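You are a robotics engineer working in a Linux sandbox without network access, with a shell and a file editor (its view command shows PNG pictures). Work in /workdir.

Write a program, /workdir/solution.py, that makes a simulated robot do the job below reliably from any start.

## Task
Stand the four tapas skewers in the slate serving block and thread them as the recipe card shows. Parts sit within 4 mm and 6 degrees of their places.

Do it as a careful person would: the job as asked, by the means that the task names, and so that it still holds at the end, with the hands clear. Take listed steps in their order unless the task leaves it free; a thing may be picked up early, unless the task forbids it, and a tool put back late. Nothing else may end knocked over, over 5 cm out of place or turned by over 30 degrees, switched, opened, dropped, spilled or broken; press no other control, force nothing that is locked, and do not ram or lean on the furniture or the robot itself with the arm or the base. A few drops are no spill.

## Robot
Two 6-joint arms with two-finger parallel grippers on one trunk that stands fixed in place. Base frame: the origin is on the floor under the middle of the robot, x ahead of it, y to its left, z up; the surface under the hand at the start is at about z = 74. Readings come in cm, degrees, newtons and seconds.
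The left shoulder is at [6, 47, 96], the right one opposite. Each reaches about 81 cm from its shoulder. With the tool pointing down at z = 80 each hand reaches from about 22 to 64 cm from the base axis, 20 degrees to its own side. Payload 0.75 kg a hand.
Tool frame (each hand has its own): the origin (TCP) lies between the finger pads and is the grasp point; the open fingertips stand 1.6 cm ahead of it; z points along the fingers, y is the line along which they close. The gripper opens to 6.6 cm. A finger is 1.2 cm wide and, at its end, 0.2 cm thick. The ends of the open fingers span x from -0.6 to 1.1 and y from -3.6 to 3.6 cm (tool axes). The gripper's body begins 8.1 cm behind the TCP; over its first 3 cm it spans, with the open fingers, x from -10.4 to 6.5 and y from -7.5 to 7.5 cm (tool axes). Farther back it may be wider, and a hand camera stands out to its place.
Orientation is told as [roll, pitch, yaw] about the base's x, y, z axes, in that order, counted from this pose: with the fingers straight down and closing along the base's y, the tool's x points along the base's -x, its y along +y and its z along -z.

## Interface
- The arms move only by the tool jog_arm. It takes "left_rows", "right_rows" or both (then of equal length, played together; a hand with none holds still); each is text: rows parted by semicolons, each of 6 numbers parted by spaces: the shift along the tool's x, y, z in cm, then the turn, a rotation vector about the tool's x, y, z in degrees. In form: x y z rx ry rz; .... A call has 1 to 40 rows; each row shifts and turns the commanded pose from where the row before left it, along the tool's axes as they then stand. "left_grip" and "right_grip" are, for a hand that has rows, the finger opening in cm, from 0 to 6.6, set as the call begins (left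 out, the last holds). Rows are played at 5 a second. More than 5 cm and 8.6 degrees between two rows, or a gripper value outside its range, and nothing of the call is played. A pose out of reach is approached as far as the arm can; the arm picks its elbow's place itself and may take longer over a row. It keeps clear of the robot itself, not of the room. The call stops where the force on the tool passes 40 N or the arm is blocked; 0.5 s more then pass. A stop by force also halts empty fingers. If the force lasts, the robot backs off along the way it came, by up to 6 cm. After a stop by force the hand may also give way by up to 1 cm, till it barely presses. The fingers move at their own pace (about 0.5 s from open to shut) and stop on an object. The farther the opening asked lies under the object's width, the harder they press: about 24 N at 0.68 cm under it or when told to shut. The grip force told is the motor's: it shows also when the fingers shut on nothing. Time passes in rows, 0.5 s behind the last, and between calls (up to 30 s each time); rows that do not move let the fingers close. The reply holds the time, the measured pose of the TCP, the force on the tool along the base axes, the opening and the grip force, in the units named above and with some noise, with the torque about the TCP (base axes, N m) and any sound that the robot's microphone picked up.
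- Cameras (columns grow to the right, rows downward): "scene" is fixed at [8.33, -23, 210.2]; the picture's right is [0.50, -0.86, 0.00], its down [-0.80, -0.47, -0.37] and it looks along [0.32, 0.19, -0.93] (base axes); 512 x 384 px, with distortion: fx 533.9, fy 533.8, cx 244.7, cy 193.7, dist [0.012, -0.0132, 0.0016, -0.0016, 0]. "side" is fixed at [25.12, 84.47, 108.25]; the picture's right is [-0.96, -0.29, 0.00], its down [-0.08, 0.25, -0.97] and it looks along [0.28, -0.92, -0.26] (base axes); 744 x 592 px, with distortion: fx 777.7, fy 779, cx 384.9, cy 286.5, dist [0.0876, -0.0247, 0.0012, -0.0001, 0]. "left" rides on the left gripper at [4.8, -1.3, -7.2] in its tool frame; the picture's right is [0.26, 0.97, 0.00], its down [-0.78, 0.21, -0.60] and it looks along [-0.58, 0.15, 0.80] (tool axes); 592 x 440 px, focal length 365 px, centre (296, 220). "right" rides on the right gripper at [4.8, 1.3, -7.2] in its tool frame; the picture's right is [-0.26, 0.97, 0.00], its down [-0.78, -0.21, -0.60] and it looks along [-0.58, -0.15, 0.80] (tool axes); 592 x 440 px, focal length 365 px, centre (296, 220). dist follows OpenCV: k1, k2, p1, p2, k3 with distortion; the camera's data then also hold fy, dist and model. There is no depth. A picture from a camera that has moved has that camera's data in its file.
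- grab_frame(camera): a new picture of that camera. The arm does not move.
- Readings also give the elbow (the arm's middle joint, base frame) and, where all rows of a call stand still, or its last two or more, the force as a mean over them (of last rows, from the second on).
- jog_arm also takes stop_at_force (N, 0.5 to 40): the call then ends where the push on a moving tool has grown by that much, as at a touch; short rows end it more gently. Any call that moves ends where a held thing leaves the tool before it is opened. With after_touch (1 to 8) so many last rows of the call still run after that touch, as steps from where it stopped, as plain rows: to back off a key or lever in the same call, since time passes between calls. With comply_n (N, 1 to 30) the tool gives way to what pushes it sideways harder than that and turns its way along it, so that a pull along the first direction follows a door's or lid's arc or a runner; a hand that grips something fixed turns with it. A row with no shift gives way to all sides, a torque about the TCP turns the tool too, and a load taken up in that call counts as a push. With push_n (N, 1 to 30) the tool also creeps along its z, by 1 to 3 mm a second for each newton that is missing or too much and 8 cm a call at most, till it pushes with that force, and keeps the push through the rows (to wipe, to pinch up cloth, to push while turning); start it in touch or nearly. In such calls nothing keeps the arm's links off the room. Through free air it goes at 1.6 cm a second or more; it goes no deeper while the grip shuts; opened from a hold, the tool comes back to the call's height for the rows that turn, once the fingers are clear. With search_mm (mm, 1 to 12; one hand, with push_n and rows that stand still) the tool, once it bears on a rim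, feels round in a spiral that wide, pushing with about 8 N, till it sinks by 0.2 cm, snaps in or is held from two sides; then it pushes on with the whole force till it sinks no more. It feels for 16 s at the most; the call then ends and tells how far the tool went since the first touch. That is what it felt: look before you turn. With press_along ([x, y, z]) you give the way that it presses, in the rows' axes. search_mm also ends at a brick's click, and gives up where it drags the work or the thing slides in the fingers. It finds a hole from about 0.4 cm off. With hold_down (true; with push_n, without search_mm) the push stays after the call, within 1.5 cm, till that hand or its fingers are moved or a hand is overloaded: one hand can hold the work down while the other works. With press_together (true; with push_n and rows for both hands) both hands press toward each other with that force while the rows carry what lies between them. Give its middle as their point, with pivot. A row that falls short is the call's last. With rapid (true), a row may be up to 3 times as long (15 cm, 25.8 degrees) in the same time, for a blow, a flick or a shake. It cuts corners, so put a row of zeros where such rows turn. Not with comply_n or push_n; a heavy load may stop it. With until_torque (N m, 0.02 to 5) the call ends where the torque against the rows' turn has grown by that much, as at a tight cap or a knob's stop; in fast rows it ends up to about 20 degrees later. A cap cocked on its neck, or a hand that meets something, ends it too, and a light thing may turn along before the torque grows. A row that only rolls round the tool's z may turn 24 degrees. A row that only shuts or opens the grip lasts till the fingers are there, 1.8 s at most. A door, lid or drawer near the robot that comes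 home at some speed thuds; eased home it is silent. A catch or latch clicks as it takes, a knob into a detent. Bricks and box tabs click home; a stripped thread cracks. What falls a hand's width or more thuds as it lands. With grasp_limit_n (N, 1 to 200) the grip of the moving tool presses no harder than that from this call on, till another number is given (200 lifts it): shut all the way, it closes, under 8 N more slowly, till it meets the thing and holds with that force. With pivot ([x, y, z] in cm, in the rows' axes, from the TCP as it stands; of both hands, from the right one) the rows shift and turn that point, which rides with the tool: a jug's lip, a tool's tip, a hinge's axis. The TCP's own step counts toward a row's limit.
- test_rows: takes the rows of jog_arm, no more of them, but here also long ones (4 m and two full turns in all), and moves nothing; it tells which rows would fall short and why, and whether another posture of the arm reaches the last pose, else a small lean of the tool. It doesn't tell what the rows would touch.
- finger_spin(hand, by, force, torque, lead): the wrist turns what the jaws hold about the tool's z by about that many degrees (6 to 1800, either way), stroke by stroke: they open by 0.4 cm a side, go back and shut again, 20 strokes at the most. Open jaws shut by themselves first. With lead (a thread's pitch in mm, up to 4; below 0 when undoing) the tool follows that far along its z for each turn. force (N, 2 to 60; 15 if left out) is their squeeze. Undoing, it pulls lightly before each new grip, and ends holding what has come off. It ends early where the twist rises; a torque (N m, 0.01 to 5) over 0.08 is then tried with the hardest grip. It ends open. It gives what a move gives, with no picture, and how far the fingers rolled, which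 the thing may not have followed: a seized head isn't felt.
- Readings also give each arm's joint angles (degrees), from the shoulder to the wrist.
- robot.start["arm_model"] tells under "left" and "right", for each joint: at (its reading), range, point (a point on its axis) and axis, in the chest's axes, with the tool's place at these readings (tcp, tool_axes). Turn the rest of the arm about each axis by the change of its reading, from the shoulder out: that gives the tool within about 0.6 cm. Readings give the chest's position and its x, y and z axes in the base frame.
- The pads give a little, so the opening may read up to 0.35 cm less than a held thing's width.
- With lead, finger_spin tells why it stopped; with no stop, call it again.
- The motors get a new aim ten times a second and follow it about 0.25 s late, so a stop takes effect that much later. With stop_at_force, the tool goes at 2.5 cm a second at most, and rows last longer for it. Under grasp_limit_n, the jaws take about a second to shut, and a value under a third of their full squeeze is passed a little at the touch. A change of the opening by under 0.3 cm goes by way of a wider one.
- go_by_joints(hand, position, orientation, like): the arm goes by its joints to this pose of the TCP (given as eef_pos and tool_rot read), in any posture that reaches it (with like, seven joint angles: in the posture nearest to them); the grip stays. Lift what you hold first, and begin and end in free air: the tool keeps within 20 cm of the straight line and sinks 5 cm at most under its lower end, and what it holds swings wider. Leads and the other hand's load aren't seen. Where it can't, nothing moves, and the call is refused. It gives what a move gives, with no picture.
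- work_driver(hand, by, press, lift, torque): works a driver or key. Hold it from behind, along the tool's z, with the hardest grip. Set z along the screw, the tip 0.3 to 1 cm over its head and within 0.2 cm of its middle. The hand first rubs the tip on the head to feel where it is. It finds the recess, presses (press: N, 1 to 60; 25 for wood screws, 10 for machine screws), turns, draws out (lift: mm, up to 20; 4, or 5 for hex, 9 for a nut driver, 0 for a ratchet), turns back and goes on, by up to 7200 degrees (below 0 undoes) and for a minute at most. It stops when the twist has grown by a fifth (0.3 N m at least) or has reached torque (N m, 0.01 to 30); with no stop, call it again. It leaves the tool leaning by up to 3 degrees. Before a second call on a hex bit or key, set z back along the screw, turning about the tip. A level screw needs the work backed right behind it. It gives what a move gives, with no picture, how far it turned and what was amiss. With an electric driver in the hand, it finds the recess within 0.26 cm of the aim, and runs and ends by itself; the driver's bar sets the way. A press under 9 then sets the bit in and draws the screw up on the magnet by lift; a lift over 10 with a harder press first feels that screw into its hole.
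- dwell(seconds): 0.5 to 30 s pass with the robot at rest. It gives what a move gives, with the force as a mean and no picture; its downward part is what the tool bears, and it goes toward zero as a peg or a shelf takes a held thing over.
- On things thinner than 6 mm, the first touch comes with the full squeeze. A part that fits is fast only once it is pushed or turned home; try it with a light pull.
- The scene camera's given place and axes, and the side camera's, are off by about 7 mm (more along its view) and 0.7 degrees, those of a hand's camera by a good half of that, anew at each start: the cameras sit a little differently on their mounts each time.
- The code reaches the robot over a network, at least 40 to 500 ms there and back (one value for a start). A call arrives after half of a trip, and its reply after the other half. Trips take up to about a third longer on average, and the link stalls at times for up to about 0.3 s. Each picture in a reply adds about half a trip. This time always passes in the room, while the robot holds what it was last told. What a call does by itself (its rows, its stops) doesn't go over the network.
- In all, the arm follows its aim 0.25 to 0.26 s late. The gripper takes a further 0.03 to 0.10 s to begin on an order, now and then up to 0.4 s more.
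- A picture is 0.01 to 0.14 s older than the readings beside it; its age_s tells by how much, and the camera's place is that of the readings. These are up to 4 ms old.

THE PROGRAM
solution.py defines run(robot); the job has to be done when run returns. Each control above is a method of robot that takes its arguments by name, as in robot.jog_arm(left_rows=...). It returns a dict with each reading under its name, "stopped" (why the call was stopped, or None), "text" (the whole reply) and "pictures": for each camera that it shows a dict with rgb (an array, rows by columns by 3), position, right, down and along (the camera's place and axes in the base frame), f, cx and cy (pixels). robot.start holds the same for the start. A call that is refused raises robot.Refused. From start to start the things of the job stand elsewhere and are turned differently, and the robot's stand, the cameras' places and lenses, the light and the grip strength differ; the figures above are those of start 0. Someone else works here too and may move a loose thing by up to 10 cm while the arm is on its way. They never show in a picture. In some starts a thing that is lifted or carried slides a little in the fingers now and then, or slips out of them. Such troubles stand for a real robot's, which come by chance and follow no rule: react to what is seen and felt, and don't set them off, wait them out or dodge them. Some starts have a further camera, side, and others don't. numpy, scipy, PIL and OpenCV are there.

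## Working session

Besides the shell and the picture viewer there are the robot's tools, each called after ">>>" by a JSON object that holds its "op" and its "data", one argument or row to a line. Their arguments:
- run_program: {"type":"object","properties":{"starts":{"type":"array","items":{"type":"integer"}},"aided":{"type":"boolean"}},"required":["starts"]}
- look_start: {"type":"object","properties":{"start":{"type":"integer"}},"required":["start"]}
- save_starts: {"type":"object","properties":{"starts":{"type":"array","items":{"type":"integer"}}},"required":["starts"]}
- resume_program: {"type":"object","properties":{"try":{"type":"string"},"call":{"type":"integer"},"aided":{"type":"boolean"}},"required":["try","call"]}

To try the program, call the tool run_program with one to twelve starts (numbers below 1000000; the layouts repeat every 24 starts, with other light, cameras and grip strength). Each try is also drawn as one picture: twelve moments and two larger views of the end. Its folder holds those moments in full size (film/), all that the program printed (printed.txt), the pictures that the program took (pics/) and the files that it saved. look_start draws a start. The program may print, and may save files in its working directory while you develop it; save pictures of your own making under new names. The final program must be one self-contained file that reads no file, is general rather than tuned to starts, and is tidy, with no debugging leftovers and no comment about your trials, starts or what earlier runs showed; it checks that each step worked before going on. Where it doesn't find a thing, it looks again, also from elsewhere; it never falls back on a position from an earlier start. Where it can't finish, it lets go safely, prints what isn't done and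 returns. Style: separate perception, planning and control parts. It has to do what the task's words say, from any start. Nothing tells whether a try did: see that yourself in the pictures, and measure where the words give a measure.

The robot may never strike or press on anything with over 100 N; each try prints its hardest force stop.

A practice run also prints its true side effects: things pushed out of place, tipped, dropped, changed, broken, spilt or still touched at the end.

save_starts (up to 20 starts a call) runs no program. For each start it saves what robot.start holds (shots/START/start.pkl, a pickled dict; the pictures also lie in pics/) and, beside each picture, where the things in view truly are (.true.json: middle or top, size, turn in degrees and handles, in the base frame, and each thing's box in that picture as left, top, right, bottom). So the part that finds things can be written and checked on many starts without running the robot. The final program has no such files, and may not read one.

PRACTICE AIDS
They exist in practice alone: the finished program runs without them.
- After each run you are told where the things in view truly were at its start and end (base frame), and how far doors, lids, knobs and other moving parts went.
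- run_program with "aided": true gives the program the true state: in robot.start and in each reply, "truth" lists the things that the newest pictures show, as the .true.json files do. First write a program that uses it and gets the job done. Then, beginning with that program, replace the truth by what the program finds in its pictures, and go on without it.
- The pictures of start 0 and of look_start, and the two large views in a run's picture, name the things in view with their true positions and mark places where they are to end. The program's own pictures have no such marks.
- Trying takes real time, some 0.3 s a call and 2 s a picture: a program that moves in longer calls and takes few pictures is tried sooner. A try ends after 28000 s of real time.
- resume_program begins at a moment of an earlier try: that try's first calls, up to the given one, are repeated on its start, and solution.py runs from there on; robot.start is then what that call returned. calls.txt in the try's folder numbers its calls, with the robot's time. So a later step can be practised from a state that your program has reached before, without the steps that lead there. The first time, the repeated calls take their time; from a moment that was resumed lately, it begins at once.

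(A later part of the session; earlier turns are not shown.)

```bash
cd /workdir; sed -n 128,156p runs/032_start72001/notes.txt; sed -n 215,226p runs/032_start72001/notes.txt; echo; grep -h -A2 -E "=== right manchego \[[^>]*$" runs/0[23]*/notes.txt | head -150; cat src/50_arm.py
```

```text
380  held 0.89 [0.32 0.03 0.91] moved 0.03 0.1 axis [ 0.17  0.   -0.99] w 1.98
386  follow 1.07 manchego [26.4   0.13 75.01] t0 h51 d [0.4  0.13 0.01] 1
386 === right manchego [26.4   0.13 75.01] t0 h51 -> 0 cost 12.3 lean 50 drop 2.7 open 3.9
391  follow 0.98 manchego [26.25  0.27 75.01] t1 h51 d [-0.15  0.14  0.  ] 2
393  track manchego [26.26  0.24 75.07] t0 h50
395  track manchego [26.27  0.23 75.1 ] t0 h50
399  held 0.91 [ 0.24 -0.03  0.91] moved 0.22 6.8 axis [-0.76 -0.   -0.65] w 2.02
405  held 0.81 [ 0.25 -0.03  0.91] moved 0.01 2.0 axis [-0.74  0.   -0.67] w 2.02
405  seated 0.92 chorizo [-0.17  0.18  0.07] t1.3  2 
405  tip 0.94 [-0.12  0.12  0.04] t0.2 3 
411  enter True 12,7/1.48 1,-8/1.66 -3,-16/2.02 8,-14/2.57 23,-4/-0.63 [-0.7, -0.6, 1.5] p40 r-14
412  held 0.87 [ 0.26 -0.03  0.9 ] moved 0.02 1.4 axis [-0.76 -0.   -0.65] w 2.02
414  home [-0.07 -0.06  0.29] [-2.3, -1.8, 1.1]
418  seated 0.93 manchego [ 0.07  0.12 -0.09] t0.7 yaw 3.9 1 
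418 === right manchego [67.18 -5.72 81.61] t1 h-62
424  seated 0.94 manchego [-0.16  0.04  0.1 ] t0.7 yaw 5.0 3 
431  righted True
445  follow 1.03 manchego [59.34 12.62 75.02] t1 h22 d [ 0.01  0.02 -0.01] 3
445  seated 0.89 manchego [ 0.18  0.02 -0.02] t0.3 yaw 2.8 4 
445  seated 0.83 skewer [ 0.07 -0.09 -0.1 ] t0.4  4 
445  seated 0.77 gherkin [ 0.08 -0.08 -0.03] t1.9  4 
445  seated 0.92 skewer [ 0.11 -0.03 -0.04] t0.5  4 
445  seated 0.81 chorizo [-0.15  0.09  0.04] t0.9  4 
445  seated 0.92 skewer [-0.   -0.03 -0.15] t0.3  4 
445  seated 0.67 gherkin [ 0.08 -0.08 -0.06] t4.6  3 
445  seated 0.93 skewer [ 0.1  -0.09 -0.11] t0.7  3 
445 update 4 views; missing {} stacks [3, 2, 2, 2] blk [58.77 -9.29 74.  ] []
445 === right onion [37.45 -5.04 74.95] t0 h0 -> 1 cost 3.4 lean 35 drop 0.0 open 3.8
450  follow 1.04 onion [37.4  -5.09 74.95] t0 h0 d [-0.05 -0.06  0.  ] 2
623 === right olive [26.04 -0.19 75.2 ] t0 h0 -> 0 cost 9.1 lean 45 drop 0.0 open 3.6
628  follow 1.03 olive [26.15 -0.2  75.22] t1 h0 d [ 0.12 -0.01  0.01] 2
630  track olive [26.12 -0.17 75.36] t1 h0
632  track olive [26.1  -0.16 75.37] t1 h0
636  held 0.89 [0.32 0.01 1.01] moved 0.02 0.9 axis [-0.73 -0.01 -0.68] w 1.85
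642  held 0.92 [ 0.33 -0.    1.05] moved 0.04 0.9 axis [-0.73  0.01 -0.68] w 1.85
642  seated 0.92 manchego [ 0.04 -0.04  0.03] t1.5 yaw 3.8 2 
642  tip 0.90 [-0.   -0.04  0.07] t0.2 3 
648  enter True 3,40/0.51 -11,-13/1.23 -6,-5/1.25 -5,3/1.24 -12,5/-1.51 [-7.4, -4.5, -0.1] p36 r3
649  held 0.91 [ 0.32 -0.01  1.06] moved 0.02 0.3 axis [-0.74  0.01 -0.68] w 1.85
651  home [ 0.01 -0.01  0.2 ] [1.3, 0.0, 1.5]
655  seated 0.85 olive [ 0.04 -0.05  0.12] t1.1  1 

388 === right manchego [43.   -2.85 81.61] t1 h-88
395  seated 0.96 manchego [0.04 0.11 0.08] t0.8 yaw 5.2 3 
402  righted True
--
509 === right manchego [51.76 11.52 81.69] t1 h-91
515  seated 0.96 manchego [ 0.12  0.06 -0.02] t0.5 yaw -0.1 3 
515  righted False
--
418 === right manchego [67.18 -5.72 81.61] t1 h-62
424  seated 0.94 manchego [-0.16  0.04  0.1 ] t0.7 yaw 5.0 3 
431  righted True
--
755 === right manchego [67.16 -5.55 81.72] t1 h27
761  seated 0.87 manchego [ 0.02  0.02 -0.03] t1.4 yaw 3.9 3 
768  righted True


# =============================================================================
# Control: one arm
# =============================================================================

GRIP_FORCE = 20.0


class Setback(Exception):
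    """A step did not go as planned; the things have to be looked at again."""


class Rethink(Exception):
    """A thing lies or sits otherwise than a move was planned for; the move has to be planned anew."""


class Arm:
    """Moves an arm to true tool poses, leading each joint by what it sags and what its friction holds back."""

    SAG = np.radians([0.0, 1.5, 0.75, 0.0, 0.1, 0.0])
    FRICTION = np.radians([0.2, 0.2, 0.5, 0.15, 0.3, 0.22])
    LOADED_FRICTION = np.radians([0.0, 0.85, 0.05, 0.0, 0.0, 0.0])
    SLACK, CREEPING_SLACK = np.radians(0.04), np.radians([0.03, 0.1, 0.08, 0.08, 0.08, 0.08])

    def __init__(self, robot, hand):
        self.robot, self.hand = robot, hand
        self.read(robot.start)
        mount = inverse(forward(hand, self.joints)) @ camera_pose(robot.start["pictures"][hand])
        self.calibration = Calibration(hand, mount, View(robot.start["pictures"][hand]))
        self.load, self.way_out, self.parked = None, None, False
        self.sense = np.zeros(6)
        self.surplus = np.zeros((2, 6))
        self.command = self.joints - self.lag(self.joints, self.sense)

    def read(self, reply):
        self.joints = backward(self.hand, pose_from_reading(reply[self.hand + "_eef_pos"], reply[self.hand + "_tool_rot"]))
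        self.opening = min(reply[self.hand + "_grip_width"], WIDEST)

    def call(self, control, **arguments):
        """Has the robot make a move. Returns whether it played all of it."""
        try:
            reply = control(**arguments)
        except self.robot.Refused as refusal:
            raise Setback(f"the {self.hand} arm refused a move: {refusal}") from refusal
        self.read(reply)
        self.parked = False
        cut_short = reply["stopped"] or "out of reach" in reply["text"]
        if cut_short:
            self.command = self.joints - self.lag(self.joints, self.sense)
        if reply["stopped"]:
            raise Setback(f"the {self.hand} arm was stopped: {reply['stopped']}")
        return not cut_short

    @property
    def tool(self):
        return self.calibration.tool(self.joints)

    def lag(self, joints, sense):
        """By how much joints rest beyond their commands, after moving in a sense from -1 to 1."""
        load = gravity_load(self.hand, joints)
        learnt = 0.5 * ((1 - sense) * self.surplus[0] + (1 + sense) * self.surplus[1])
        return self.SAG * load - (self.FRICTION + self.LOADED_FRICTION * np.abs(load)) * sense + learnt

    def jump(self, tool):
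        """Goes to a pose in free air by the robot's own way, which also ties the command to a known pose."""
        joints = self.calibration.joints_for(tool)
        asked = forward(self.hand, joints)
        self.sense = np.sign(joints - self.joints)
        self.call(self.robot.go_by_joints, hand=self.hand, position=place(asked).tolist(),
                  orientation=reading_angles(asked).tolist())
        self.command = joints

    def rows_to(self, commands):
        """The rows of jog_arm that lead through joint commands, none of them too long."""
        rows = []
        for command in commands:
            distance, angle = gap(forward(self.hand, self.command), forward(self.hand, command))
            count = int(max(distance / 4.6, angle / np.radians(7.8))) + 1
            poses = forward(self.hand, np.linspace(self.command, command, count + 1))
            steps = twist_of(inverse(poses[:-1]) @ poses[1:])
            rows += [[*step[3:], *np.degrees(step[:3])] for step in steps]
            self.command = command
        return rows

    def play(self, rows, **options):
        """Plays rows of jog_arm. Returns whether the arm could reach them all."""
        lines = [" ".join(f"{value:.5f}" for value in row) for row in rows]
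        return all(self.call(self.robot.jog_arm, **{self.hand + "_rows": "; ".join(lines[first:first + 40])}, **options)
                   for first in range(0, len(lines), 40))

    def follow(self, path, rest=2, free=True, slack=SLACK, **options):
        """Passes through joint readings, one a row. In free air, what is left over at the end is learnt."""
        commands, before = [], self.joints
        for joints in path:
            self.sense = np.clip(self.sense + (joints - before) / slack, -1.0, 1.0)
            commands.append(joints - self.lag(joints, self.sense))
            before = joints
        reached = self.play(self.rows_to(commands) + [[0.0] * 6] * rest, **options)
        distance, angle = gap(forward(self.hand, self.joints), forward(self.hand, path[-1]))
        if distance > 3.5 or angle > np.radians(7.0):
            self.command = self.joints - self.lag(self.joints, self.sense)
            raise Setback(f"the {self.hand} arm fell short of its way")
        if free and reached:
            share = np.array([1 - self.sense, 1 + self.sense]) / (1 + self.sense**2)
            self.surplus = np.clip(self.surplus + share * (self.joints - path[-1]), -0.015, 0.015)

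    def travel(self, path, **options):
        """Follows a finely spaced route at travelling speed, starting and ending gently."""
        count = len(path)
        rows = int(count / 3.0) + 3
        progress = np.cumsum(np.minimum(np.minimum(np.arange(1, rows + 1), np.arange(rows, 0, -1)), 3.0))
        self.follow(path[np.maximum(np.round(progress / progress[-1] * count).astype(int) - 1, 0)], **options)

    def glide(self, tool, step=1.0, **options):
        self.follow(straight(self.calibration, self.tool, tool, step), **options)

    def locate(self, point, joints=None):
        """Where a point of the tool is, or would be at other joint readings."""
        return carry(self.calibration.tool(self.joints if joints is None else joints), point[None])[0]

    def creep(self, joints, free=True):
        """Goes a short way, with the joints that need not move resting in the middle of their friction."""
        rows = 1 + int(gap(self.tool, self.calibration.tool(joints))[0] / 0.5)
        self.sense = np.zeros(6)
        self.follow(np.linspace(self.joints, joints, rows + 1)[1:], free=free, slack=self.CREEPING_SLACK)

    def sink(self, point, height, free=True):
        """Takes a point of the tool to a height by the shoulder alone, whose arc is steep and does not waver."""
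        self.creep(sinking(self.calibration, self.joints, point, height), free)

    def aim(self, point, target):
        """Sets the other joints so that sinking will take a point of the tool to a target, keeping above it.

        The higher the point has drifted, the less is gained by going on, since a long way down spoils the aim.
        """
        for _ in range(8):
            miss = np.linalg.norm(self.locate(point, sinking(self.calibration, self.joints, point, target[2])) - target)
            if miss < 0.05 + 0.15 * max(self.locate(point)[2] - target[2] - 1.4, 0.0):
                return
            joints = creeping(self.calibration, self.joints, point, target)
            joints[1] = min(self.joints[1], sinking(self.calibration, joints, point, target[2] + 0.45)[1])
            self.creep(joints)

    def fingers_at(self, opening):
        return {self.hand + "_grip": float(np.clip(opening, 0.0, WIDEST))}

    def wait(self, rows, **options):
        self.play([[0.0] * 6] * rows, **options)

    def grip(self, opening=0.0):
        self.wait(7, grasp_limit_n=GRIP_FORCE, **self.fingers_at(opening))

    def release(self, width):
        self.load = None
        self.wait(4, **self.fingers_at(width + RELEASE + 0.1))

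    def holds_load(self):
        return self.load is not None and abs(self.opening - pressed_width(self.load)) < 0.5

    def carrying(self, pose, height=0.0):
        """The tool pose that has the load at a height above a pose."""
        return shifted(pose @ inverse(self.load.pose), height * UP)

    def look(self):
        picture = self.robot.grab_frame(camera=self.hand)["pictures"][self.hand]
        return self.calibration.view(picture, self.joints, self.opening)
```

```bash
cd /workdir; cat runs/032_start72008/printed.txt; sed -n 8,130p runs/032_start72008/notes.txt
```

```text
The skewer did not go straight into place; trying again.
The skewer did not go straight into place; trying again.
The skewer did not go straight into place; trying again.
The skewer did not go straight into place; trying again.
The skewer did not go straight into place; trying again.
The skewer did not go straight into place; trying again.
Setback: the skewer does not go into its place.
The skewer did not go straight into place; trying again.
The skewer did not go straight into place; trying again.
Setback: a skewer in the block cannot be made out.
Setback: a skewer in the block cannot be made out.
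Hole 1: done.
Hole 2: done.
Hole 3: done.
Hole 4: done.
76  seated 0.92 skewer [0.05 0.02 0.07] t0.0  4 
76  seated 0.92 skewer [0.04 0.03 0.04] t0.1  4 
76 update 33 views; missing {} stacks [0, 0, 0, 0] blk [ 35.72 -16.38  74.  ] []
76 === right skewer [ 46.92 -27.86  77.85] t0 h0 -> 0 cost 3.4 lean 20 drop 0.0 open 3.0
81  seated 0.95 skewer [-0.    0.05 -0.04] t0.1  2 
81  seated 0.94 skewer [-0.   -0.   -0.01] t0.1  2 
81  follow 0.95 skewer [ 46.92 -27.8   77.81] t0 h0 d [-0.    0.05 -0.04] 2
83  track skewer [ 46.94 -27.79  77.89] t0 h0
85  track skewer [ 46.93 -27.79  77.93] t0 h0
89  held 0.95 [0.31 0.   1.31] moved 0.04 0.2 axis [ 0.35  0.   -0.94] w 1.27
95  held 0.95 [ 0.3  -0.    1.31] moved 0.01 0.2 axis [ 0.35  0.   -0.94] w 1.27
95  hole [0.04 0.01 0.04] 3
102  enter True 41,11/0.61 -15,-8/0.48 7,-12/0.85 -57,-5/0.99 -7,3/0.86 15,-1/-0.97 [-3.0, -3.8, 2.3] p94 r-6
103  held 0.80 [ 0.37 -0.03  1.3 ] moved 0.07 2.1 axis [ 0.38  0.01 -0.92] w 1.27
104  home [ 0.02 -0.06  0.18] [-5.2, -7.5, 2.9]
108  seated 0.89 skewer [-0.01 -0.    0.03] t0.1  1 
108 === right skewer [ 55.3  -27.25  77.87] t0 h0 -> 1 cost 4.4 lean 30 drop 0.0 open 3.0
112  seated 0.94 skewer [0.2  0.03 0.01] t0.1  2 
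112  seated 0.94 skewer [ 0.  0. -0.] t0.1  2 
112  follow 0.94 skewer [ 55.5  -27.22  77.88] t0 h0 d [0.2  0.03 0.01] 2
114  track skewer [ 55.5  -27.22  77.88] t0 h0
116  track skewer [ 55.5  -27.22  77.91] t0 h0
120  held 0.84 [0.45 0.01 1.06] moved 0.21 1.7 axis [ 0.51 -0.02 -0.86] w 1.25
126  held 0.92 [ 0.45 -0.    1.06] moved 0.02 1.4 axis [ 0.51  0.   -0.86] w 1.25
126  hole [0.03 0.01 0.02] 3
133  enter True 2,-8/0.71 -2,-6/0.68 -3,-5/0.69 -4,-2/0.70 -11,1/0.71 6,-5/-0.52 [3.6, 3.3, 4.5] p69 r32
134  held 0.96 [ 0.44 -0.    1.06] moved 0.01 1.1 axis [ 0.51 -0.01 -0.86] w 1.25
135  home [-0.01 -0.09  0.2 ] [-3.2, -2.1, 2.0]
139  seated 0.92 skewer [-0.02 -0.06 -0.02] t0.2  1 
139 === right skewer [ 59.48 -26.96  77.84] t0 h0 -> 2 cost 3.7 lean 25 drop 0.0 open 3.0
143  seated 0.94 skewer [-0.   -0.13  0.02] t0.2  2 
143  seated 0.94 skewer [ 0.   -0.    0.01] t0.2  2 
143  follow 0.94 skewer [ 59.48 -27.08  77.86] t0 h0 d [-0.   -0.13  0.02] 2
145  track skewer [ 59.48 -27.09  77.87] t0 h0
147  track skewer [ 59.48 -27.09  77.86] t0 h0
151  held 0.94 [ 0.38 -0.03  1.28] moved 0.05 0.4 axis [ 0.42  0.   -0.91] w 1.29
157  held 0.95 [ 0.37 -0.02  1.28] moved 0.01 0.2 axis [ 0.42 -0.   -0.91] w 1.29
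157  hole [ 0.04 -0.    0.02] 3
164  enter True 14,-9/0.77 -16,6/0.84 -16,7/0.84 -15,7/0.85 -13,5/0.86 22,-11/-0.79 [0.5, 0.2, 4.0] p59 r30
165  held 0.93 [ 0.38 -0.01  1.28] moved 0.01 0.1 axis [ 0.42 -0.   -0.91] w 1.29
166  home [0.02 0.03 0.13] [0.5, 1.4, 1.4]
170  seated 0.93 skewer [ 0.04  0.02 -0.01] t1.4  1 
170 === right skewer [ 51.12 -27.58  77.83] t0 h0 -> 3 cost 3.2 lean 20 drop 0.0 open 3.0
174  seated 0.90 skewer [ 0.   -0.03 -0.  ] t0.1  2 
174  seated 0.90 skewer [ 0.   -0.   -0.01] t0.2  2 
174  follow 0.90 skewer [ 51.13 -27.61  77.82] t0 h0 d [ 0.01 -0.03 -0.01] 2
176  track skewer [ 51.11 -27.59  77.88] t0 h0
178  track skewer [ 51.1  -27.58  77.96] t0 h0
182  held 0.96 [0.28 0.   1.2 ] moved 0.11 0.3 axis [ 0.35  0.   -0.93] w 1.29
188  held 0.93 [0.27 0.   1.22] moved 0.02 0.1 axis [ 0.35  0.   -0.94] w 1.29
188  hole [0.03 0.01 0.07] 3
195  enter True 14,18/0.77 4,-6/0.79 -17,-3/0.86 -24,-1/0.89 -14,-1/0.96 -8,19/-0.68 [0.3, 0.7, 3.3] p69 r14
196  held 0.93 [ 0.23 -0.01  1.21] moved 0.04 8.4 axis [ 0.49 -0.01 -0.87] w 1.28
203  held 0.94 [ 0.24 -0.01  1.23] moved 0.02 0.3 axis [ 0.49 -0.01 -0.87] w 1.30
203  hole [0.04 0.04 0.03] 3
210  enter True -8,16/0.83 -20,1/0.87 -3,-3/0.81 -3,-4/0.81 -14,4/0.85 12,-5/-0.67 [1.3, 1.1, 3.6] p71 r24
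211  held 0.76 [0.21 0.03 1.28] moved 0.07 6.2 axis [ 0.53 -0.1  -0.84] w 1.30
218  held 0.87 [0.16 0.04 1.32] moved 0.07 3.7 axis [ 0.55 -0.16 -0.82] w 1.30
218  hole [-0.01 -0.02  0.02] 3
222  enter False 2,7/0.78 -8,4/0.83 -9,7/-0.20 [-0.4, -0.5, 11.2] p92 r4
229  held 0.64 [ 0.28 -0.03  1.4 ] moved 0.16 3.2 axis [ 0.58 -0.19 -0.79] w 1.30
229  hole [0.   0.   0.02] 3
236  enter False -3,-2/0.63 -18,-0/0.71 -4,-1/0.67 -5,-1/0.68 -11,-0/0.65 -20,0/-0.12 [-0.5, -0.5, 11.0] p95 r3
243  held 0.86 [0.1  0.05 1.32] moved 0.20 2.8 axis [ 0.61 -0.15 -0.78] w 1.30
243  hole [-0.   -0.03  0.04] 3
249  enter False 7,-1/0.95 -16,2/1.05 -16,2/1.06 -14,1/1.06 -19,5/-0.25 [-0.4, 0.8, 13.6] p96 r5
256  held 0.92 [ 0.16 -0.02  1.29] moved 0.10 8.2 axis [ 0.6  -0.01 -0.8 ] w 1.30
262  held 0.91 [ 0.18 -0.02  1.26] moved 0.04 0.2 axis [ 0.6  -0.01 -0.8 ] w 1.30
262  hole [-0.   -0.02  0.01] 3
270  enter False 8,5/0.71 -17,6/0.85 -15,-9/0.84 -14,-8/0.84 -13,6/0.84 -11,3/0.85 -2,-13/-0.29 [-0.2, 0.1, 3.8] p92 r10
271 !!! Setback the skewer does not go into its place
281  follow -0.02 tomato [ 58.01 -20.83  75.2 ] t0 h0 d [-1.37 -0.77 -0.02] 2
281  follow 0.82 onion [ 35.74 -34.68  74.96] t1 h0 d [-0.02 -0.    0.01] 3
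281  follow 0.75 onion [ 42.81 -21.72  74.97] t2 h0 d [-0.14 -0.07  0.02] 2
281  seated 0.93 skewer [-0.03 -0.    0.  ] t0.1  2 
281 update 3 views; missing {} stacks [1, 1, 1, 0] blk [ 35.68 -16.37  74.  ] []
281 === right skewer [ 51.1  -27.58  77.96] t0 h0 -> 3 cost 2.3 lean 32 drop 0.0 open 1.2
288  held 0.92 [ 0.18 -0.01  1.22] moved 0.04 3.3 axis [ 0.64 -0.02 -0.77] w 1.24
288  hole [ 0.05 -0.02  0.01] 3
292  enter False -11,6/0.83 -11,2/0.83 -15,1/-0.20 [-0.1, 1.0, 11.7] p96 r10
299  held 0.95 [ 0.21 -0.02  1.19] moved 0.04 2.0 axis [ 0.67 -0.01 -0.74] w 1.29
299  hole [0.06 0.02 0.05] 3
304  enter False 16,-11/0.79 0,1/0.89 -10,4/0.85 -12,5/-0.23 [0.8, -0.3, 9.1] p92 r20
311  held 0.94 [ 0.21 -0.02  1.16] moved 0.03 4.4 axis [ 0.72 -0.01 -0.69] w 1.29
311  hole [0.06 0.01 0.06] 3
315  enter True -14,5/0.81 -9,2/0.78 5,-5/-0.71 [2.0, 1.0, 4.1] p96 r21
316  held 0.96 [ 0.21 -0.02  1.15] moved 0.02 1.8 axis [ 0.74 -0.02 -0.67] w 1.29
317  home [-0.08 -0.06  0.12] [-4.7, -2.0, 1.4]
321  seated 0.93 skewer [-0.04 -0.07 -0.05] t0.2  1 
321 === left chorizo [31.37 21.46 74.71] t2 h0 -> 0 cost 2.3 lean 15 drop 0.0 open 4.6
326  follow 1.00 chorizo [31.36 21.61 74.67] t1 h0 d [-0.02  0.15 -0.03] 2
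328  track chorizo [31.34 21.6  74.47] t0 h0
330  track chorizo [31.35 21.62 74.38] t0 h0
334  held 0.89 [0.31 0.01 1.35] moved 0.07 2.1 axis [ 0.22 -0.   -0.97] w 2.84
340  held 0.92 [0.35 0.   1.33] moved 0.05 1.4 axis [ 0.24  0.01 -0.97] w 2.84
340  tip 0.93 [ 0.01  0.05 -0.06] t0.2 3 
351  enter True 9,-19/1.13 -13,8/0.90 1,12/0.96 2,-6/0.83 -10,-6/0.69 14,-2/1.07 6,-8/1.08 -4,14/1.09 -2,7/1.30 -1,7/-1.01 [0.8, -1.0, 0.9] p68 r0
352  held 0.86 [0.32 0.   1.34] moved 0.04 1.2 axis [ 0.26  0.   -0.97] w 2.84
356  home [-0.   -0.07  0.23] [0.1, 1.5, 2.0]
360  seated 0.27 chorizo [-0.02 -0.02 -0.25] t0.8  1 
362  seated 0.80 chorizo [ 0.05 -0.08 -0.12] t1.2  2 
362 === right gherkin [61.61 -7.95 74.91] t0 h0 -> 1 cost 4.2 lean 35 drop 0.0 open 4.0
367  follow 1.04 gherkin [61.65 -7.92 74.9 ] t0 h0 d [ 0.04  0.03 -0.  ] 2
369  track gherkin [61.68 -7.9  75.  ] t0 h0
371  track gherkin [61.67 -7.89 75.02] t0 h0
375  held 0.88 [ 0.27 -0.02  1.07] moved 0.17 0.9 axis [-0.56  0.   -0.83] w 2.26
381  held 0.89 [ 0.31 -0.01  1.05] moved 0.05 1.4 axis [-0.58 -0.   -0.81] w 2.26
381  tip 0.91 [-0.01 -0.01  0.1 ] t0.1 3 
386  enter True -10,9/0.80 -9,-4/0.79 -6,-4/0.81 8,-5/-0.84 [-1.6, -1.4, 1.3] p111 r15
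387  held 0.92 [ 0.3  -0.02  1.04] moved 0.01 0.3 axis [-0.58 -0.   -0.81] w 2.26
391  home [0.21 0.21 0.41] [-3.6, -2.6, 0.1]
395  seated 0.83 gherkin [0.03 0.03 0.03] t0.8  1 
395 === right chorizo [43.34  2.56 74.67] t1 h0 -> 2 cost 1.8 lean 15 drop 0.0 open 4.6
399  follow 1.07 chorizo [43.43  2.59 74.67] t1 h0 d [ 0.09  0.03 -0.  ] 2
401  track chorizo [43.43  2.59 74.69] t1 h0
403  track chorizo [43.42  2.58 74.73] t1 h0
407  held 0.94 [ 0.47 -0.01  1.25] moved 0.09 0.3 axis [-0.27 -0.   -0.96] w 2.87
413  held 0.94 [ 0.48 -0.01  1.24] moved 0.01 0.3 axis [-0.28 -0.   -0.96] w 2.85
413  tip 0.93 [ 0.3  -0.09  0.04] t0.0 3 
418  enter True 8,9/0.74 -17,-8/0.70 -2,-2/0.72 -2,1/-0.85 [-1.1, -0.3, 0.0] p46 r-12
419  held 0.92 [ 0.49 -0.01  1.23] moved 0.01 0.3 axis [-0.28 -0.01 -0.96] w 2.85
423  home [-0.03  0.02  0.24] [0.9, 0.1, 2.3]
427  seated 0.91 chorizo [ 0.13  0.04 -0.08] t2.1  1 
```

```bash
cd /workdir; for d in runs/03[12]_*; do echo "$d: $(grep -c 'trying again' $d/printed.txt) retries; $(grep Setback $d/printed.txt | sort | uniq -c | tr '\n' ' ')"; done; cat src/40_room.py
```

```text
runs/031_start50809: 1 retries; 
runs/031_start60015: 4 retries; 
runs/031_start70008: 1 retries; 
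runs/031_start70009: 6 retries;       1 Setback: the manchego is not where it was.       1 Setback: the right arm was stopped: stopped in row 4 (right hand): the force on the tool passed its limit at 40 N (the readings are from after the stop); the commanded pose is now the measured one.       1 Setback: the skewer does not go into its place.       1 Setback: the skewer stuck on its way down. 
runs/031_start70010: 1 retries; 
runs/031_start70011: 1 retries;       1 Setback: the olive has moved. 
runs/031_start70012: 1 retries; 
runs/031_start70013: 0 retries;       1 Setback: the tomato is not where it was. 
runs/031_start70014: 0 retries;       1 Setback: the manchego is not where it was. 
runs/031_start70015: 0 retries; 
runs/031_start70016: 0 retries;       1 Setback: a skewer in the block cannot be made out. 
runs/031_start70023: 4 retries;       1 Setback: the onion has moved.       1 Setback: the onion is not seen in its place.       1 Setback: the right arm was stopped: stopped in row 4 (right hand): the held thing left the tool; the commanded pose is now the measured one.       1 Setback: the skewer is not seen in its place.       1 Setback: the skewer is not where it was.       1 Setback: the tomato stuck on its way down. 
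runs/032_start72000: 2 retries;       1 Setback: the onion is not where it was. 
runs/032_start72001: 0 retries;       1 Setback: the gherkin has moved. 
runs/032_start72002: 2 retries;       1 Setback: the manchego has moved. 
runs/032_start72005: 1 retries;       1 Setback: the chorizo has moved. 
runs/032_start72008: 8 retries;       2 Setback: a skewer in the block cannot be made out.       1 Setback: the skewer does not go into its place. 
runs/032_start72009: 0 retries;       1 Setback: the right arm found no free way. 
runs/032_start72010: 1 retries; 
runs/032_start72012: 0 retries; 
runs/032_start72015: 4 retries; 
runs/032_start72016: 0 retries;       1 Setback: the onion has moved. 
runs/032_start72025: 1 retries; 
runs/032_start72039: 1 retries; 


# =============================================================================
# Planning: reach, clearance and routes
# =============================================================================

LOWEST_JOINTS = np.radians([-130.0, -55.0, -70.0, -130.0, 10.0, -168.0])
HIGHEST_JOINTS = np.radians([130.0, 69.6, 78.0, 130.0, 122.0, 168.0])
# How readily each joint takes part in a fine move; the fewer joints move, the less their friction spoils it.
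MOBILITY = np.array([1.0, 1000.0, 0.04, 0.04, 1.0, 0.0])
SHOULDER_JOINT = np.eye(6)[1]
LONGEST_SPAN = 60.0
AMPLE = 2.5
PALM_POINTS = np.concatenate([body.corners for body in PALM])


def strain(calibration, tools):
    """A cost for each tool pose that grows toward the limits of the arm, and is infinite beyond them."""
    joints, span = calibration.joints_for(tools), calibration.span(tools)
    _, shoulder, _, forearm, pitch, roll = np.moveaxis(np.degrees(joints), -1, 0)
    cost = (excess(span - 56.0, 3.0) + excess(shoulder - 63.0, 4.0) + excess(32.0 - pitch, 10.0)
            + excess(pitch - 108.0, 10.0) + (forearm / 70.0) ** 2 + (roll / 170.0) ** 2)
    brink = excess(span - 59.0, 0.3) + excess(shoulder - 68.3, 0.75)
    within = np.all((joints > LOWEST_JOINTS) & (joints < HIGHEST_JOINTS), -1) & (span < LONGEST_SPAN)
    return np.where(within, cost + brink, np.inf)


def hand_distance(points, openings):
    """The distance of points, given in the tool's frame, from the hand."""
    folded = points.copy()
    folded[:, 1] = np.abs(folded[:, 1]) - openings / 2
    return np.min([body.distance(folded) for body in FINGER_BODIES] + [body.distance(points) - 0.1 for body in PALM], 0)


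class Room:
    """What a hand has to keep clear of: some things, and all that is below a floor."""

    def __init__(self, things, floor=TABLE):
        self.floor = floor
        self.skin = np.concatenate([carry(thing.pose, thing.shape.skin) for thing in things])
        self.tree = KDTree(self.skin)
        self.slabs = [(thing.shape.parts[0], inverse(thing.pose)) for thing in things if thing.name in SLABS]
        self.slabs.append((PEDESTAL, np.eye(4)))

    def above_slabs(self, points):
        return np.min([points[..., 2] - self.floor] + [body.distance(carry(back, points.reshape(-1, 3))).reshape(
            points.shape[:-1]) for body, back in self.slabs], 0)

    def clearance(self, hand, tools, opening, load=None):
        """The gap, up to an ample one, that each tool pose leaves; the load is a thing posed in the tool's frame."""
        openings = np.broadcast_to(opening, len(tools))
        finger = FINGER + np.multiply.outer(openings / 2, [0.0, 1.0, 0.0])[:, None]
        fingers = np.concatenate([finger, finger * [1.0, -1.0, 1.0]], 1)
        tips = np.where(fingers[..., 2] > 0.0, 4.0, 1.0)
        gaps = np.minimum((self.above_slabs(carry(tools, fingers)) * tips).min(1),
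                          self.above_slabs(carry(tools, PALM_POINTS)).min(1) - 0.1)
        for first in range(0, len(tools), 100):
            batch = slice(first, first + 100)
            gaps[batch] = np.minimum(gaps[batch], self.skin_gaps(hand, tools[batch], openings[batch]))
        if load is not None:
            beads = carry(tools @ load.pose, load.shape.beads[:, :3])
            near = self.tree.query(beads, distance_upper_bound=6.0)[0]
            gaps = np.minimum(gaps, (np.minimum(near, self.above_slabs(beads)) - load.shape.beads[:, 3]).min(1))
        return np.minimum(gaps, AMPLE)

    def skin_gaps(self, hand, tools, openings):
        gaps = np.full(len(tools), AMPLE)
        wrists = place(tools) - HAND_LENGTH * tools[:, :3, 2]
        middles = 0.5 * (wrists + place(tools))
        skin = self.skin[np.all((self.skin > middles.min(0) - 16.0) & (self.skin < middles.max(0) + 16.0), 1)]
        which, point = np.nonzero(np.sum(skin * skin, 1) - 2 * middles @ skin.T < 16.0**2 - np.sum(middles**2, 1)[:, None])
        local = np.einsum("ni,nij->nj", skin[point] - place(tools)[which], axes(tools)[which])
        near = (local[:, 2] < 1.7 + AMPLE) & ((local[:, 2] < -6.8 + AMPLE) | (np.abs(local[:, 0]) < 2.7 + AMPLE))
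        np.minimum.at(gaps, which[near], hand_distance(local[near], openings[which[near]]))
        tall = self.skin[self.skin[:, 2] > TABLE + 8.0][::3]
        if len(tall):
            forearms = linkage(hand, backward(hand, tools))[0] - wrists
            offsets = tall - wrists[:, None]
            along = np.clip(np.einsum("mni,mi->mn", offsets, forearms) / FOREARM**2, 0.0, 1.0)
            gaps = np.minimum(gaps, np.linalg.norm(offsets - along[..., None] * forearms[:, None], axis=2).min(1) - 4.5)
        return gaps


def raised(hand, tool, height):
    """A tool pose lifted to a height, and drawn toward the shoulder as far as that takes."""
    tool = shifted(tool, max(0.0, height - place(tool)[2]) * UP)
    wrist = wrist_offset(hand, tool)
    beyond = np.linalg.norm(wrist[:2]) - np.sqrt((LONGEST_SPAN - 1.5) ** 2 - wrist[2] ** 2)
    return shifted(tool, -max(0.0, beyond) * unit(wrist * [1.0, 1.0, 0.0]))


def straight(calibration, start, end, step):
    """Joint readings along the straight way between two tool poses, about a step apart."""
    distance, angle = gap(start, end)
    count = int(np.ceil(max(distance, 30.0 * angle, 1e-3) / step))
    return calibration.joints_for(between(start, end, np.arange(1, count + 1) / count))


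def swing(calibration, start, end, step):
    """Joint readings that change evenly between two tool poses."""
    first, last = calibration.joints_for(start), calibration.joints_for(end)
    count = int(np.ceil(max(gap(start, end)[0], 30.0 * np.abs(last - first).max(), 1e-3) / step))
    return np.linspace(first, last, count + 1)[1:]


def creeping(calibration, joints, point, target):
    """Joint readings near others that have a point of the tool at a target; the shoulder sees to the height."""
    for _ in range(2):
        probes = carry(calibration.tool(joints + 1e-4 * np.eye(7, 6, -1)), point[None])[:, 0]
        slopes = (probes[1:] - probes[0]) / 1e-4
        weighted = MOBILITY[:, None] * slopes
        joints = joints + weighted @ np.linalg.solve(slopes.T @ weighted, target - probes[0])
    return joints


def sinking(calibration, joints, point, height):
    """Joint readings to which the shoulder alone leads, with a point of the tool at a height."""
    for _ in range(2):
        here, lower = carry(calibration.tool(joints + np.outer([0.0, 1e-4], SHOULDER_JOINT)), point[None])[:, 0, 2]
        joints = joints + SHOULDER_JOINT * 1e-4 * (height - here) / (lower - here)
    return joints


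def route(calibration, room, start, goal, opening, load=None):
    """Joint readings on a way to a goal that passes over whatever lies between; None if there is none."""
    hand, best = calibration.hand, (np.inf, None)
    for height in (0.0, 83.0, 88.0, 93.0, 97.0, 102.0, 108.0):
        over = [raised(hand, tool, height) if place(tool)[2] < height else tool for tool in (start, goal)]
        joints = np.concatenate([straight(calibration, start, over[0], 1.0), swing(calibration, *over, 1.0),
                                 straight(calibration, over[1], goal, 1.0)])
        tools = calibration.tool(joints)
        gaps = room.clearance(hand, tools, opening, load)
        gone = np.linalg.norm(place(tools)[:, None] - [place(start), place(goal)], axis=2)
        lack = np.max(np.minimum(AMPLE - 0.3, np.min(0.8 * gaps[[0, -1]] + 0.1 * gone, 1)) - gaps)
        if np.all((joints > LOWEST_JOINTS - 0.05) & (joints < HIGHEST_JOINTS + 0.05)) and lack < best[0]:
            best = (lack, joints if gaps.min() >= min(0.0, gaps[0] - 0.1) else None)
        if best[0] <= 0.0:
            break
    return best[1]
```

```bash
cd /workdir; grep -B3 -A3 "cannot be made out" runs/032_start72008/notes.txt runs/031_start70016/notes.txt | cut -d: -f2- | cut -c1-170; echo; tail -32 runs/032_start72008/notes.txt; echo; grep -h -A1 -E "=== right skewer \[[^>]*$" runs/03*/notes.txt | grep seated | awk '{print $3}' | sort -n | tr '\n' ' '; echo;  grep -h -B1 "righted True" runs/0[23]*/notes.txt | grep skewer
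```

```text
runs/032_start72008/notes.txt-782  righted False
runs/032_start72008/notes.txt-782 === right skewer [ 35.74 -13.31  78.47] t1 h0
runs/032_start72008/notes.txt-788  seated 0.34 skewer [-0.07  0.03 -0.09] t0.7  3 
788 !!! Setback a skewer in the block cannot be made out
runs/032_start72008/notes.txt-800  seated 0.86 olive [0.03 0.05 0.05] t1.6  3 
runs/032_start72008/notes.txt-800  seated 0.89 skewer [-0.05  0.15  0.01] t0.7  2 
runs/032_start72008/notes.txt-800  seated 0.86 tomato [ 0.02  0.04 -0.05] t0.6  3 
--
runs/032_start72008/notes.txt-825  righted False
runs/032_start72008/notes.txt-825 === right skewer [ 35.74 -25.34  78.36] t4 h0
runs/032_start72008/notes.txt-831  seated 0.49 skewer [-0.04  0.06  0.09] t0.9  3 
831 !!! Setback a skewer in the block cannot be made out
runs/032_start72008/notes.txt-842  seated 0.77 tomato [-0.02  0.    0.1 ] t0.6  2 
runs/032_start72008/notes.txt-842  seated 0.87 olive [-0.01  0.03  0.03] t0.4  3 
runs/032_start72008/notes.txt-842  seated 0.85 tomato [0.1  0.23 0.1 ] t0.6  3 
--
runs/031_start70016/notes.txt-659  righted False
runs/031_start70016/notes.txt-659 === right skewer [ 35.79 -13.37  78.52] t1 h0
runs/031_start70016/notes.txt-665  seated 0.48 skewer [0.01 0.04 0.06] t0.7  3 
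665 !!! Setback a skewer in the block cannot be made out
runs/031_start70016/notes.txt-679  seated 0.92 olive [-0.   -0.05  0.  ] t0.7  3 
runs/031_start70016/notes.txt-679  seated 0.83 skewer [-0.08  0.06 -0.03] t0.6  2 
runs/031_start70016/notes.txt-679  seated 0.94 tomato [-0.06 -0.19 -0.12] t0.1  3 

813  seated 0.90 olive [-0.01 -0.06 -0.09] t0.5  4 
813  seated 0.86 tomato [-0.01 -0.02 -0.03] t0.7  3 
813  seated 0.88 olive [-0.   -0.05 -0.06] t0.4  3 
813  seated 0.88 tomato [-0.06 -0.12 -0.11] t1.7  2 
813  seated 0.81 skewer [ 0.02 -0.05 -0.05] t3.6  2 
813 update 4 views; missing {} stacks [4, 4, 4, 4] blk [ 35.72 -16.39  74.  ] []
813 === right skewer [ 35.65 -13.35  78.44] t1 h0
819  seated 0.58 skewer [-0.    0.03  0.07] t0.8  3 
819  righted False
819 === right skewer [ 35.83 -19.43  78.52] t0 h0
825  seated 0.90 skewer [-0.03 -0.01  0.02] t0.5  3 
825  righted False
825 === right skewer [ 35.74 -25.34  78.36] t4 h0
831  seated 0.49 skewer [-0.04  0.06  0.09] t0.9  3 
831 !!! Setback a skewer in the block cannot be made out
842  seated 0.77 tomato [-0.02  0.    0.1 ] t0.6  2 
842  seated 0.87 olive [-0.01  0.03  0.03] t0.4  3 
842  seated 0.85 tomato [0.1  0.23 0.1 ] t0.6  3 
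842  seated 0.83 skewer [-0.03  0.07  0.04] t0.3  2 
842 update 3 views; missing {} stacks [4, 4, 4, 4] blk [ 35.7  -16.39  74.  ] []
855  seated 0.86 olive [0.01 0.   0.06] t0.5  4 
855  seated 0.87 skewer [ 0.04 -0.13 -0.01] t0.5  2 
855  seated 0.90 tomato [ 0.   -0.01 -0.01] t0.6  4 
855  seated 0.82 skewer [ 0.07 -0.06 -0.07] t1.2  2 
855  seated 0.92 olive [ 0.02 -0.04 -0.02] t0.3  3 
855  seated 0.88 tomato [-0.06 -0.07  0.11] t0.5  4 
855  seated 0.79 skewer [ 0.03 -0.05 -0.02] t1.0  3 
855 update 4 views; missing {} stacks [4, 4, 4, 4] blk [ 35.69 -16.34  74.  ] []
855 === right skewer [ 35.71 -25.26  78.37] t1 h0
862  seated 0.86 skewer [-0.03 -0.05  0.04] t0.6  3 
862  righted False
867 END cpu 115 clock 1794

0.34 0.48 0.49 0.58 0.65 0.65 0.68 0.68 0.70 0.71 0.78 0.79 0.80 0.84 0.84 0.85 0.86 0.86 0.86 0.86 0.86 0.86 0.86 0.87 0.87 0.87 0.87 0.87 0.87 0.87 0.87 0.87 0.88 0.88 0.88 0.88 0.88 0.88 0.88 0.88 0.88 0.88 0.88 0.89 0.89 0.89 0.89 0.89 0.89 0.89 0.89 0.89 0.89 0.90 0.90 0.90 0.90 0.90 0.90 0.90 0.90 0.90 0.91 0.91 0.91 0.91 0.91 0.91 0.91 0.91 0.91 0.91 0.91 0.91 0.91 0.91 0.91 0.91 0.91 0.91 0.92 0.92 0.92 0.92 0.92 0.92 0.92 0.92 0.92 0.92 0.92 0.92 0.92 0.92 0.92 0.92 0.93 0.93 0.93 0.93 0.93 0.93 0.93 0.93 0.93 0.93 0.93 0.93 0.93 0.93 0.94 0.94 0.94 0.94 0.94 0.94 0.94 0.94 0.94 0.95 0.95 0.95 0.95 0.95 
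711  seated 0.86 skewer [-0.04  0.09  0.03] t3.6  3 
```

```bash
cd /workdir; grep -B8 -A14 "no free way" runs/032_start72009/notes.txt | cut -c1-170; cat src/42_looks.py; cat src/32_fitting.py
```

```text
112  seated 0.92 skewer [ 0.38 -0.12  0.01] t0.1  2 
112  seated 0.93 skewer [ 0.    0.   -0.01] t0.2  2 
112  follow 0.93 skewer [ 65.63 -23.47  77.84] t0 h0 d [ 0.4  -0.12 -0.  ] 2
114  track skewer [ 65.62 -23.47  77.85] t0 h0
116  track skewer [ 65.62 -23.46  77.84] t0 h0
120  held 0.94 [ 0.87 -0.    1.09] moved 0.50 1.5 axis [ 0.65 -0.   -0.76] w 1.25
120 !!! Rethink
120 === right skewer [ 65.62 -23.46  77.84] t0 h0 -> [ 26.   -14.    74.69] cost 14.3 lean 39 drop 0.0 open 1.2
120 !!! Setback the right arm found no free way
131  follow 1.02 manchego [45.26 -4.17 75.01] t0 h48 d [ 0.05 -0.02 -0.  ] 2
131  follow 0.96 gherkin [ 39.61 -20.83  74.92] t1 h0 d [-0.03  0.01  0.01] 3
131  follow 0.93 gherkin [ 42.11 -13.    74.91] t0 h0 d [-0.07  0.02 -0.  ] 2
131  follow 0.91 onion [ 36.09 -32.32  74.95] t0 h0 d [-0.    0.27 -0.  ] 2
131  follow 0.69 onion [ 51.66 -15.05  74.97] t2 h0 d [-0.03  0.02  0.  ] 2
131 update 3 views; missing {} stacks [0, 0, 0, 1] blk [46.29  4.69 74.  ] []
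131 === right skewer [ 65.62 -23.46  77.84] t0 h0 -> [ 26.   -14.    74.69] cost 14.3 lean 1 drop 0.0 open 1.2
134  held 0.93 [0.8  0.01 1.08] moved 0.07 0.3 axis [ 0.65  0.   -0.76] w 1.25
140  follow 0.84 skewer [ 26.02 -14.1   74.69] t90 h45 d [ 0.02 -0.1  -0.  ] 1
140 === right skewer [ 26.02 -14.1   74.69] t90 h45 -> 2 cost 5.6 lean 40 drop 0.0 open 3.8
144  follow 0.75 skewer [ 26.14 -14.04  74.72] t88 h45 d [0.12 0.06 0.03] 2
146  track skewer [ 26.15 -14.01  74.68] t89 h45
148  track skewer [ 26.13 -14.01  74.68] t89 h45
152  held 0.83 [ 0.23 -0.    1.62] moved 0.13 8.0 axis [-0.79 -0.   -0.62] w 1.25


# =============================================================================
# Planning: where to look from
# =============================================================================

def lookouts(calibration, room, random):
    """Random tool poses high over the table from which the hand's camera looks down."""
    side = np.sign(SHOULDER[calibration.hand][1])
    joints = np.radians(random.uniform([-35, -25, -55, -45, 45, -160], [70, 55, 45, 45, 115, 160], (9000, 6)))
    tools = calibration.tool(joints * [-side, 1, 1, 1, 1, 1])
    x, y, z = place(tools).T
    tools = tools[(x > 24.0) & (x < 72.0) & (side * y > -14.0) & (side * y < 62.0) & (z > 93.0) & (z < 108.0)
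                  & ((tools @ calibration.mount())[:, 2, 2] < -0.62) & (tools[:, 2, 2] < -0.6)]
    tools = tools[np.isfinite(strain(calibration, tools))]
    return tools[room.clearance(calibration.hand, shifted(tools, -2.0 * UP), WIDEST) >= AMPLE]


def prospects(calibration, tools, points, opening=WIDEST, load=None):
    """For each tool pose and point, how well the camera would see it: 0 if not at all, else its pixels to the cm."""
    lens, mount = calibration.lens, calibration.mount()
    local = carry(inverse(tools @ mount), points)
    seen = lens.within(lens.pixels(local), 15.0)
    for body, pose in finger_bodies(np.eye(4), opening) + (load.bodies() if load else []):
        camera = inverse(pose) @ mount
        seen[seen] = ~body.cuts(place(camera), carry(camera, local[seen]), 0.2)
    return seen * lens.focal[0] / np.linalg.norm(local, axis=-1)


def in_order(calibration, tools, start):
    """Tool poses ordered so that each is near the one before."""
    joints, left, ordered = [calibration.joints_for(tool) for tool in tools], list(range(len(tools))), []
    while left:
        ordered.append(min(left, key=lambda index: np.abs((joints[index] - start) * [2, 2, 2, 1, 1, 1]).max()))
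        start = joints[ordered[-1]]
        left.remove(ordered[-1])
    return [tools[index] for index in ordered]


def calibration_poses(calibration, room, block, random, count=8):
    """Tool poses that show the block from postures as unlike each other as can be."""
    tools = lookouts(calibration, room, random)
    seen = prospects(calibration, tools, carry(block.pose, block.shape.skin[::6]))
    merit = np.mean(np.minimum(seen, 11.0), 1)
    tools = tools[merit >= min(0.8 * merit.max(), np.sort(merit)[-5 * count])]
    joints = calibration.joints_for(tools) * [2.0, 2.0, 1.5, 1.5, 1.5, 0.8]
    chosen = [int(np.argmin(np.linalg.norm(joints - joints.mean(0), axis=1)))]
    while len(chosen) < count:
        chosen.append(int(np.linalg.norm(joints[:, None] - joints[chosen], axis=2).min(1).argmax()))
    return list(tools[chosen])


def worth(calibration, tools, points):
    """From 0 to 1 for each tool pose and point: whether the camera would see it steeply and from near."""
    steep = unit(place(tools @ calibration.mount())[:, None] - points)[..., 2]
    return np.clip(prospects(calibration, tools, points) / 4.0 - 1.5, 0.0, 1.0) * np.clip(4.0 * steep - 2.0, 0.0, 1.0)


def covering_poses(calibrations, room, points, wanted, random):
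    """For each hand, tool poses that between them show each point as often as is wanted."""
    options = {hand: lookouts(calibrations[hand], room, random) for hand in HANDS}
    worths = np.concatenate([worth(calibrations[hand], options[hand], points) for hand in HANDS])
    eyes = np.concatenate([place(options[hand] @ calibrations[hand].mount()) for hand in HANDS])
    options, chosen = [(hand, tool) for hand in HANDS for tool in options[hand]], {hand: [] for hand in HANDS}
    while True:
        gains = np.minimum(worths, wanted).sum(1)
        best = gains.argmax()
        if gains[best] < max(0.3, 0.025 * len(points)):
            return chosen
        chosen[options[best][0]].append(options[best][1])
        wanted = np.maximum(wanted - worths[best], 0.0)
        worths[np.linalg.norm(eyes - eyes[best], axis=1) < 8.0] = 0.0


def vantage(calibration, room, tool, points, opening, load, apart_from, random):
    """A free tool pose near another that shows some points well, and from other sides than some eyes do."""
    offsets = random.uniform([-6.0, -6.0, 0.0], [6.0, 6.0, 7.0], (500, 3)) - 3.0 * tool[:3, 2] * [1.0, 1.0, 0.0]
    turns = random.normal(0.0, 0.16, (500, 3))
    tools = frame(place(tool) + offsets, turn(turns) @ axes(tool))
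    merit = (np.minimum(prospects(calibration, tools, points, opening, load), 22.0).mean(1) / 4.0
             - 0.3 * strain(calibration, tools) - 0.08 * np.linalg.norm(offsets, axis=1) - np.linalg.norm(turns, axis=1))
    sights = unit(place(tools @ calibration.mount()) - points.mean(0))
    if len(apart_from):
        parallax = np.linalg.norm(sights[:, None] - unit(np.array(apart_from) - points.mean(0)), axis=2).min(1)
        merit += 6.0 * np.minimum(parallax, 0.45)
    best = np.argsort(-merit)[:min(80, np.isfinite(merit).sum())]
    if len(best):
        best = best[room.clearance(calibration.hand, tools[best], opening, load) > 1.6]
    return tools[best[0]] if len(best) else None


def spots_around(spot, radius):
    spots = GRID[::5, ::5][on_worktop(GRID[::5, ::5])] + (TABLE + 1.0) * UP
    return spots[np.linalg.norm((spots - spot)[:, :2], axis=1) < radius]


# =============================================================================
# Perception: fitting a thing's pose to pictures
# =============================================================================

Fit = namedtuple("Fit", "pose edges colour")


def leeway(tilt, yaw, sideways, height):
    """How far a pose may be off: turns in degrees and shifts in cm."""
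    return np.array([*np.radians([tilt, tilt, yaw]), sideways, sideways, height]) + 1e-4


def best_shift(view, thing, lines, reach):
    """The shift in the picture, up to a reach in pixels, at which an outline fits best."""
    some = slice(None, None, max(1, len(lines.pixels) // 60))
    pixels, normals, outer = lines.pixels[some], lines.normals[some], lines.outer[some]
    depth = np.clip(0.25 * view.scale(place(thing.pose)), 2.0, 5.0) * normals[outer]
    shift, step = np.zeros(2), max(1.0, reach / 10)
    while step >= 0.7:
        steps = np.arange(-(reach // step), reach // step + 1) * step
        shifts = shift + np.stack(np.meshgrid(steps, steps), -1).reshape(-1, 2)
        at = pixels + shifts[:, None]
        seen = view.within(at)
        contrast = view.contrast(at, normals * max(1.0, step / 2.5))
        merit = np.mean(contrast / (contrast + 2 * FAINTEST_EDGE) * seen, 1)
        if outer.any() and thing.name != "skewer":
            wide = depth * max(1.0, step / 3)
            inside, outside = (likeness(view.tone(at[:, outer] + side * wide), thing.name) for side in (-1, 1))
            merit += 0.6 * np.mean((inside - outside) * seen[:, outer], 1)
        shift, reach, step = shifts[merit.argmax()], step, step / 2
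    return shift


def edges_shown(thing, view, lines, shift=(0.0, 0.0)):
    """From 0 to 1 for each point of an outline: whether the picture has an edge there."""
    offsets, strength = view.find_edges(lines.pixels + shift, lines.normals * lines.zooms, 3)
    tolerance = max(1.0, 0.05 * view.scale(place(thing.pose)))
    return np.clip(strength / FAINTEST_EDGE - 1.0, 0.0, 1.0) * np.exp(-0.5 * (offsets / tolerance) ** 2)


def colour_shown(thing, view, lines, shift):
    """From 0 to 1 for each point of an outline: whether the thing's colour lies inside it."""
    depth = np.clip(0.3 * view.scale(place(thing.pose)), 2.0, 8.0)
    return likeness(view.tone((lines.pixels + shift - depth * lines.normals)[lines.outer]), thing.name)


def agreement(thing, view, bodies=()):
    """The share of a thing's expected edges that a view shows; 0 if too few are in sight."""
    lines = outline(thing.shape, thing.pose, view, bodies)
    return np.mean(edges_shown(thing, view, lines)) if len(lines.points) >= 8 else 0.0


def fit(thing, views, spread, search=0.0, bodies=(), slack=0.03, pivot=None, reaches=(0.25, 0.14, 0.08)):
    """The pose near a thing's believed one that best fits the edges in some views.

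    The spread tells how far the belief may be off in the pivot's frame, the search how far to look
    for the thing in each picture and the slack how far each camera may be off, both in cm.
    """
    pivot = frame(place(thing.pose)) if pivot is None else pivot
    relative = inverse(pivot) @ thing.pose
    trial, shifts = Thing(thing.name, thing.pose), {}
    for view in views:
        lines = outline(thing.shape, thing.pose, view, bodies)
        if len(lines.points) >= 10:
            reach = search * view.scale(place(thing.pose))
            shifts[view] = best_shift(view, thing, lines, reach) if search else np.zeros(2)
    slack = np.broadcast_to(slack, len(views))[[view in shifts for view in views]]
    views = list(shifts)
    if not views:
        return Fit(thing.pose, 0.0, 0.0)
    scales = np.array([view.scale(place(thing.pose)) for view in views])
    spread = np.concatenate([spread, np.repeat(0.4 + slack * scales, 2)])
    values = np.zeros(len(spread))
    for reach in reaches:
        sightings = [sight_edges(view, outline(thing.shape, trial.pose, view, bodies), max(2.0, reach * scale),
                                 shifts[view]) for view, scale in zip(views, scales)]
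        if not values.any():
            values[6:] = np.concatenate(list(shifts.values()))

        def residuals(probe):
            pose = pivot @ nudge(probe[:, :6]) @ relative
            return np.concatenate([misses(view, inverse(view.pose) @ pose, sighting)
                                   + probe[:, 6 + 2 * k:8 + 2 * k] @ sighting.normals.T
                                   for k, (view, sighting) in enumerate(zip(views, sightings))], -1)

        weights = np.concatenate([0.3 * sighting.weights for sighting in sightings])
        values = settle(residuals, values, spread, weights, max(0.6, 0.3 * reach * scales.mean()))
        trial.pose = pivot @ nudge(values[:6]) @ relative
        shifts = dict(zip(views, values[6:].reshape(-1, 2)))
    shown = [(view, outline(thing.shape, trial.pose, view, bodies)) for view in views]
    edges = np.concatenate([edges_shown(trial, view, lines, shifts[view]) for view, lines in shown])
    colour = np.concatenate([colour_shown(trial, view, lines, shifts[view]) for view, lines in shown])
    return Fit(trial.pose, edges.sum() / (len(edges) + 3), colour.sum() / (len(colour) + 1))
```

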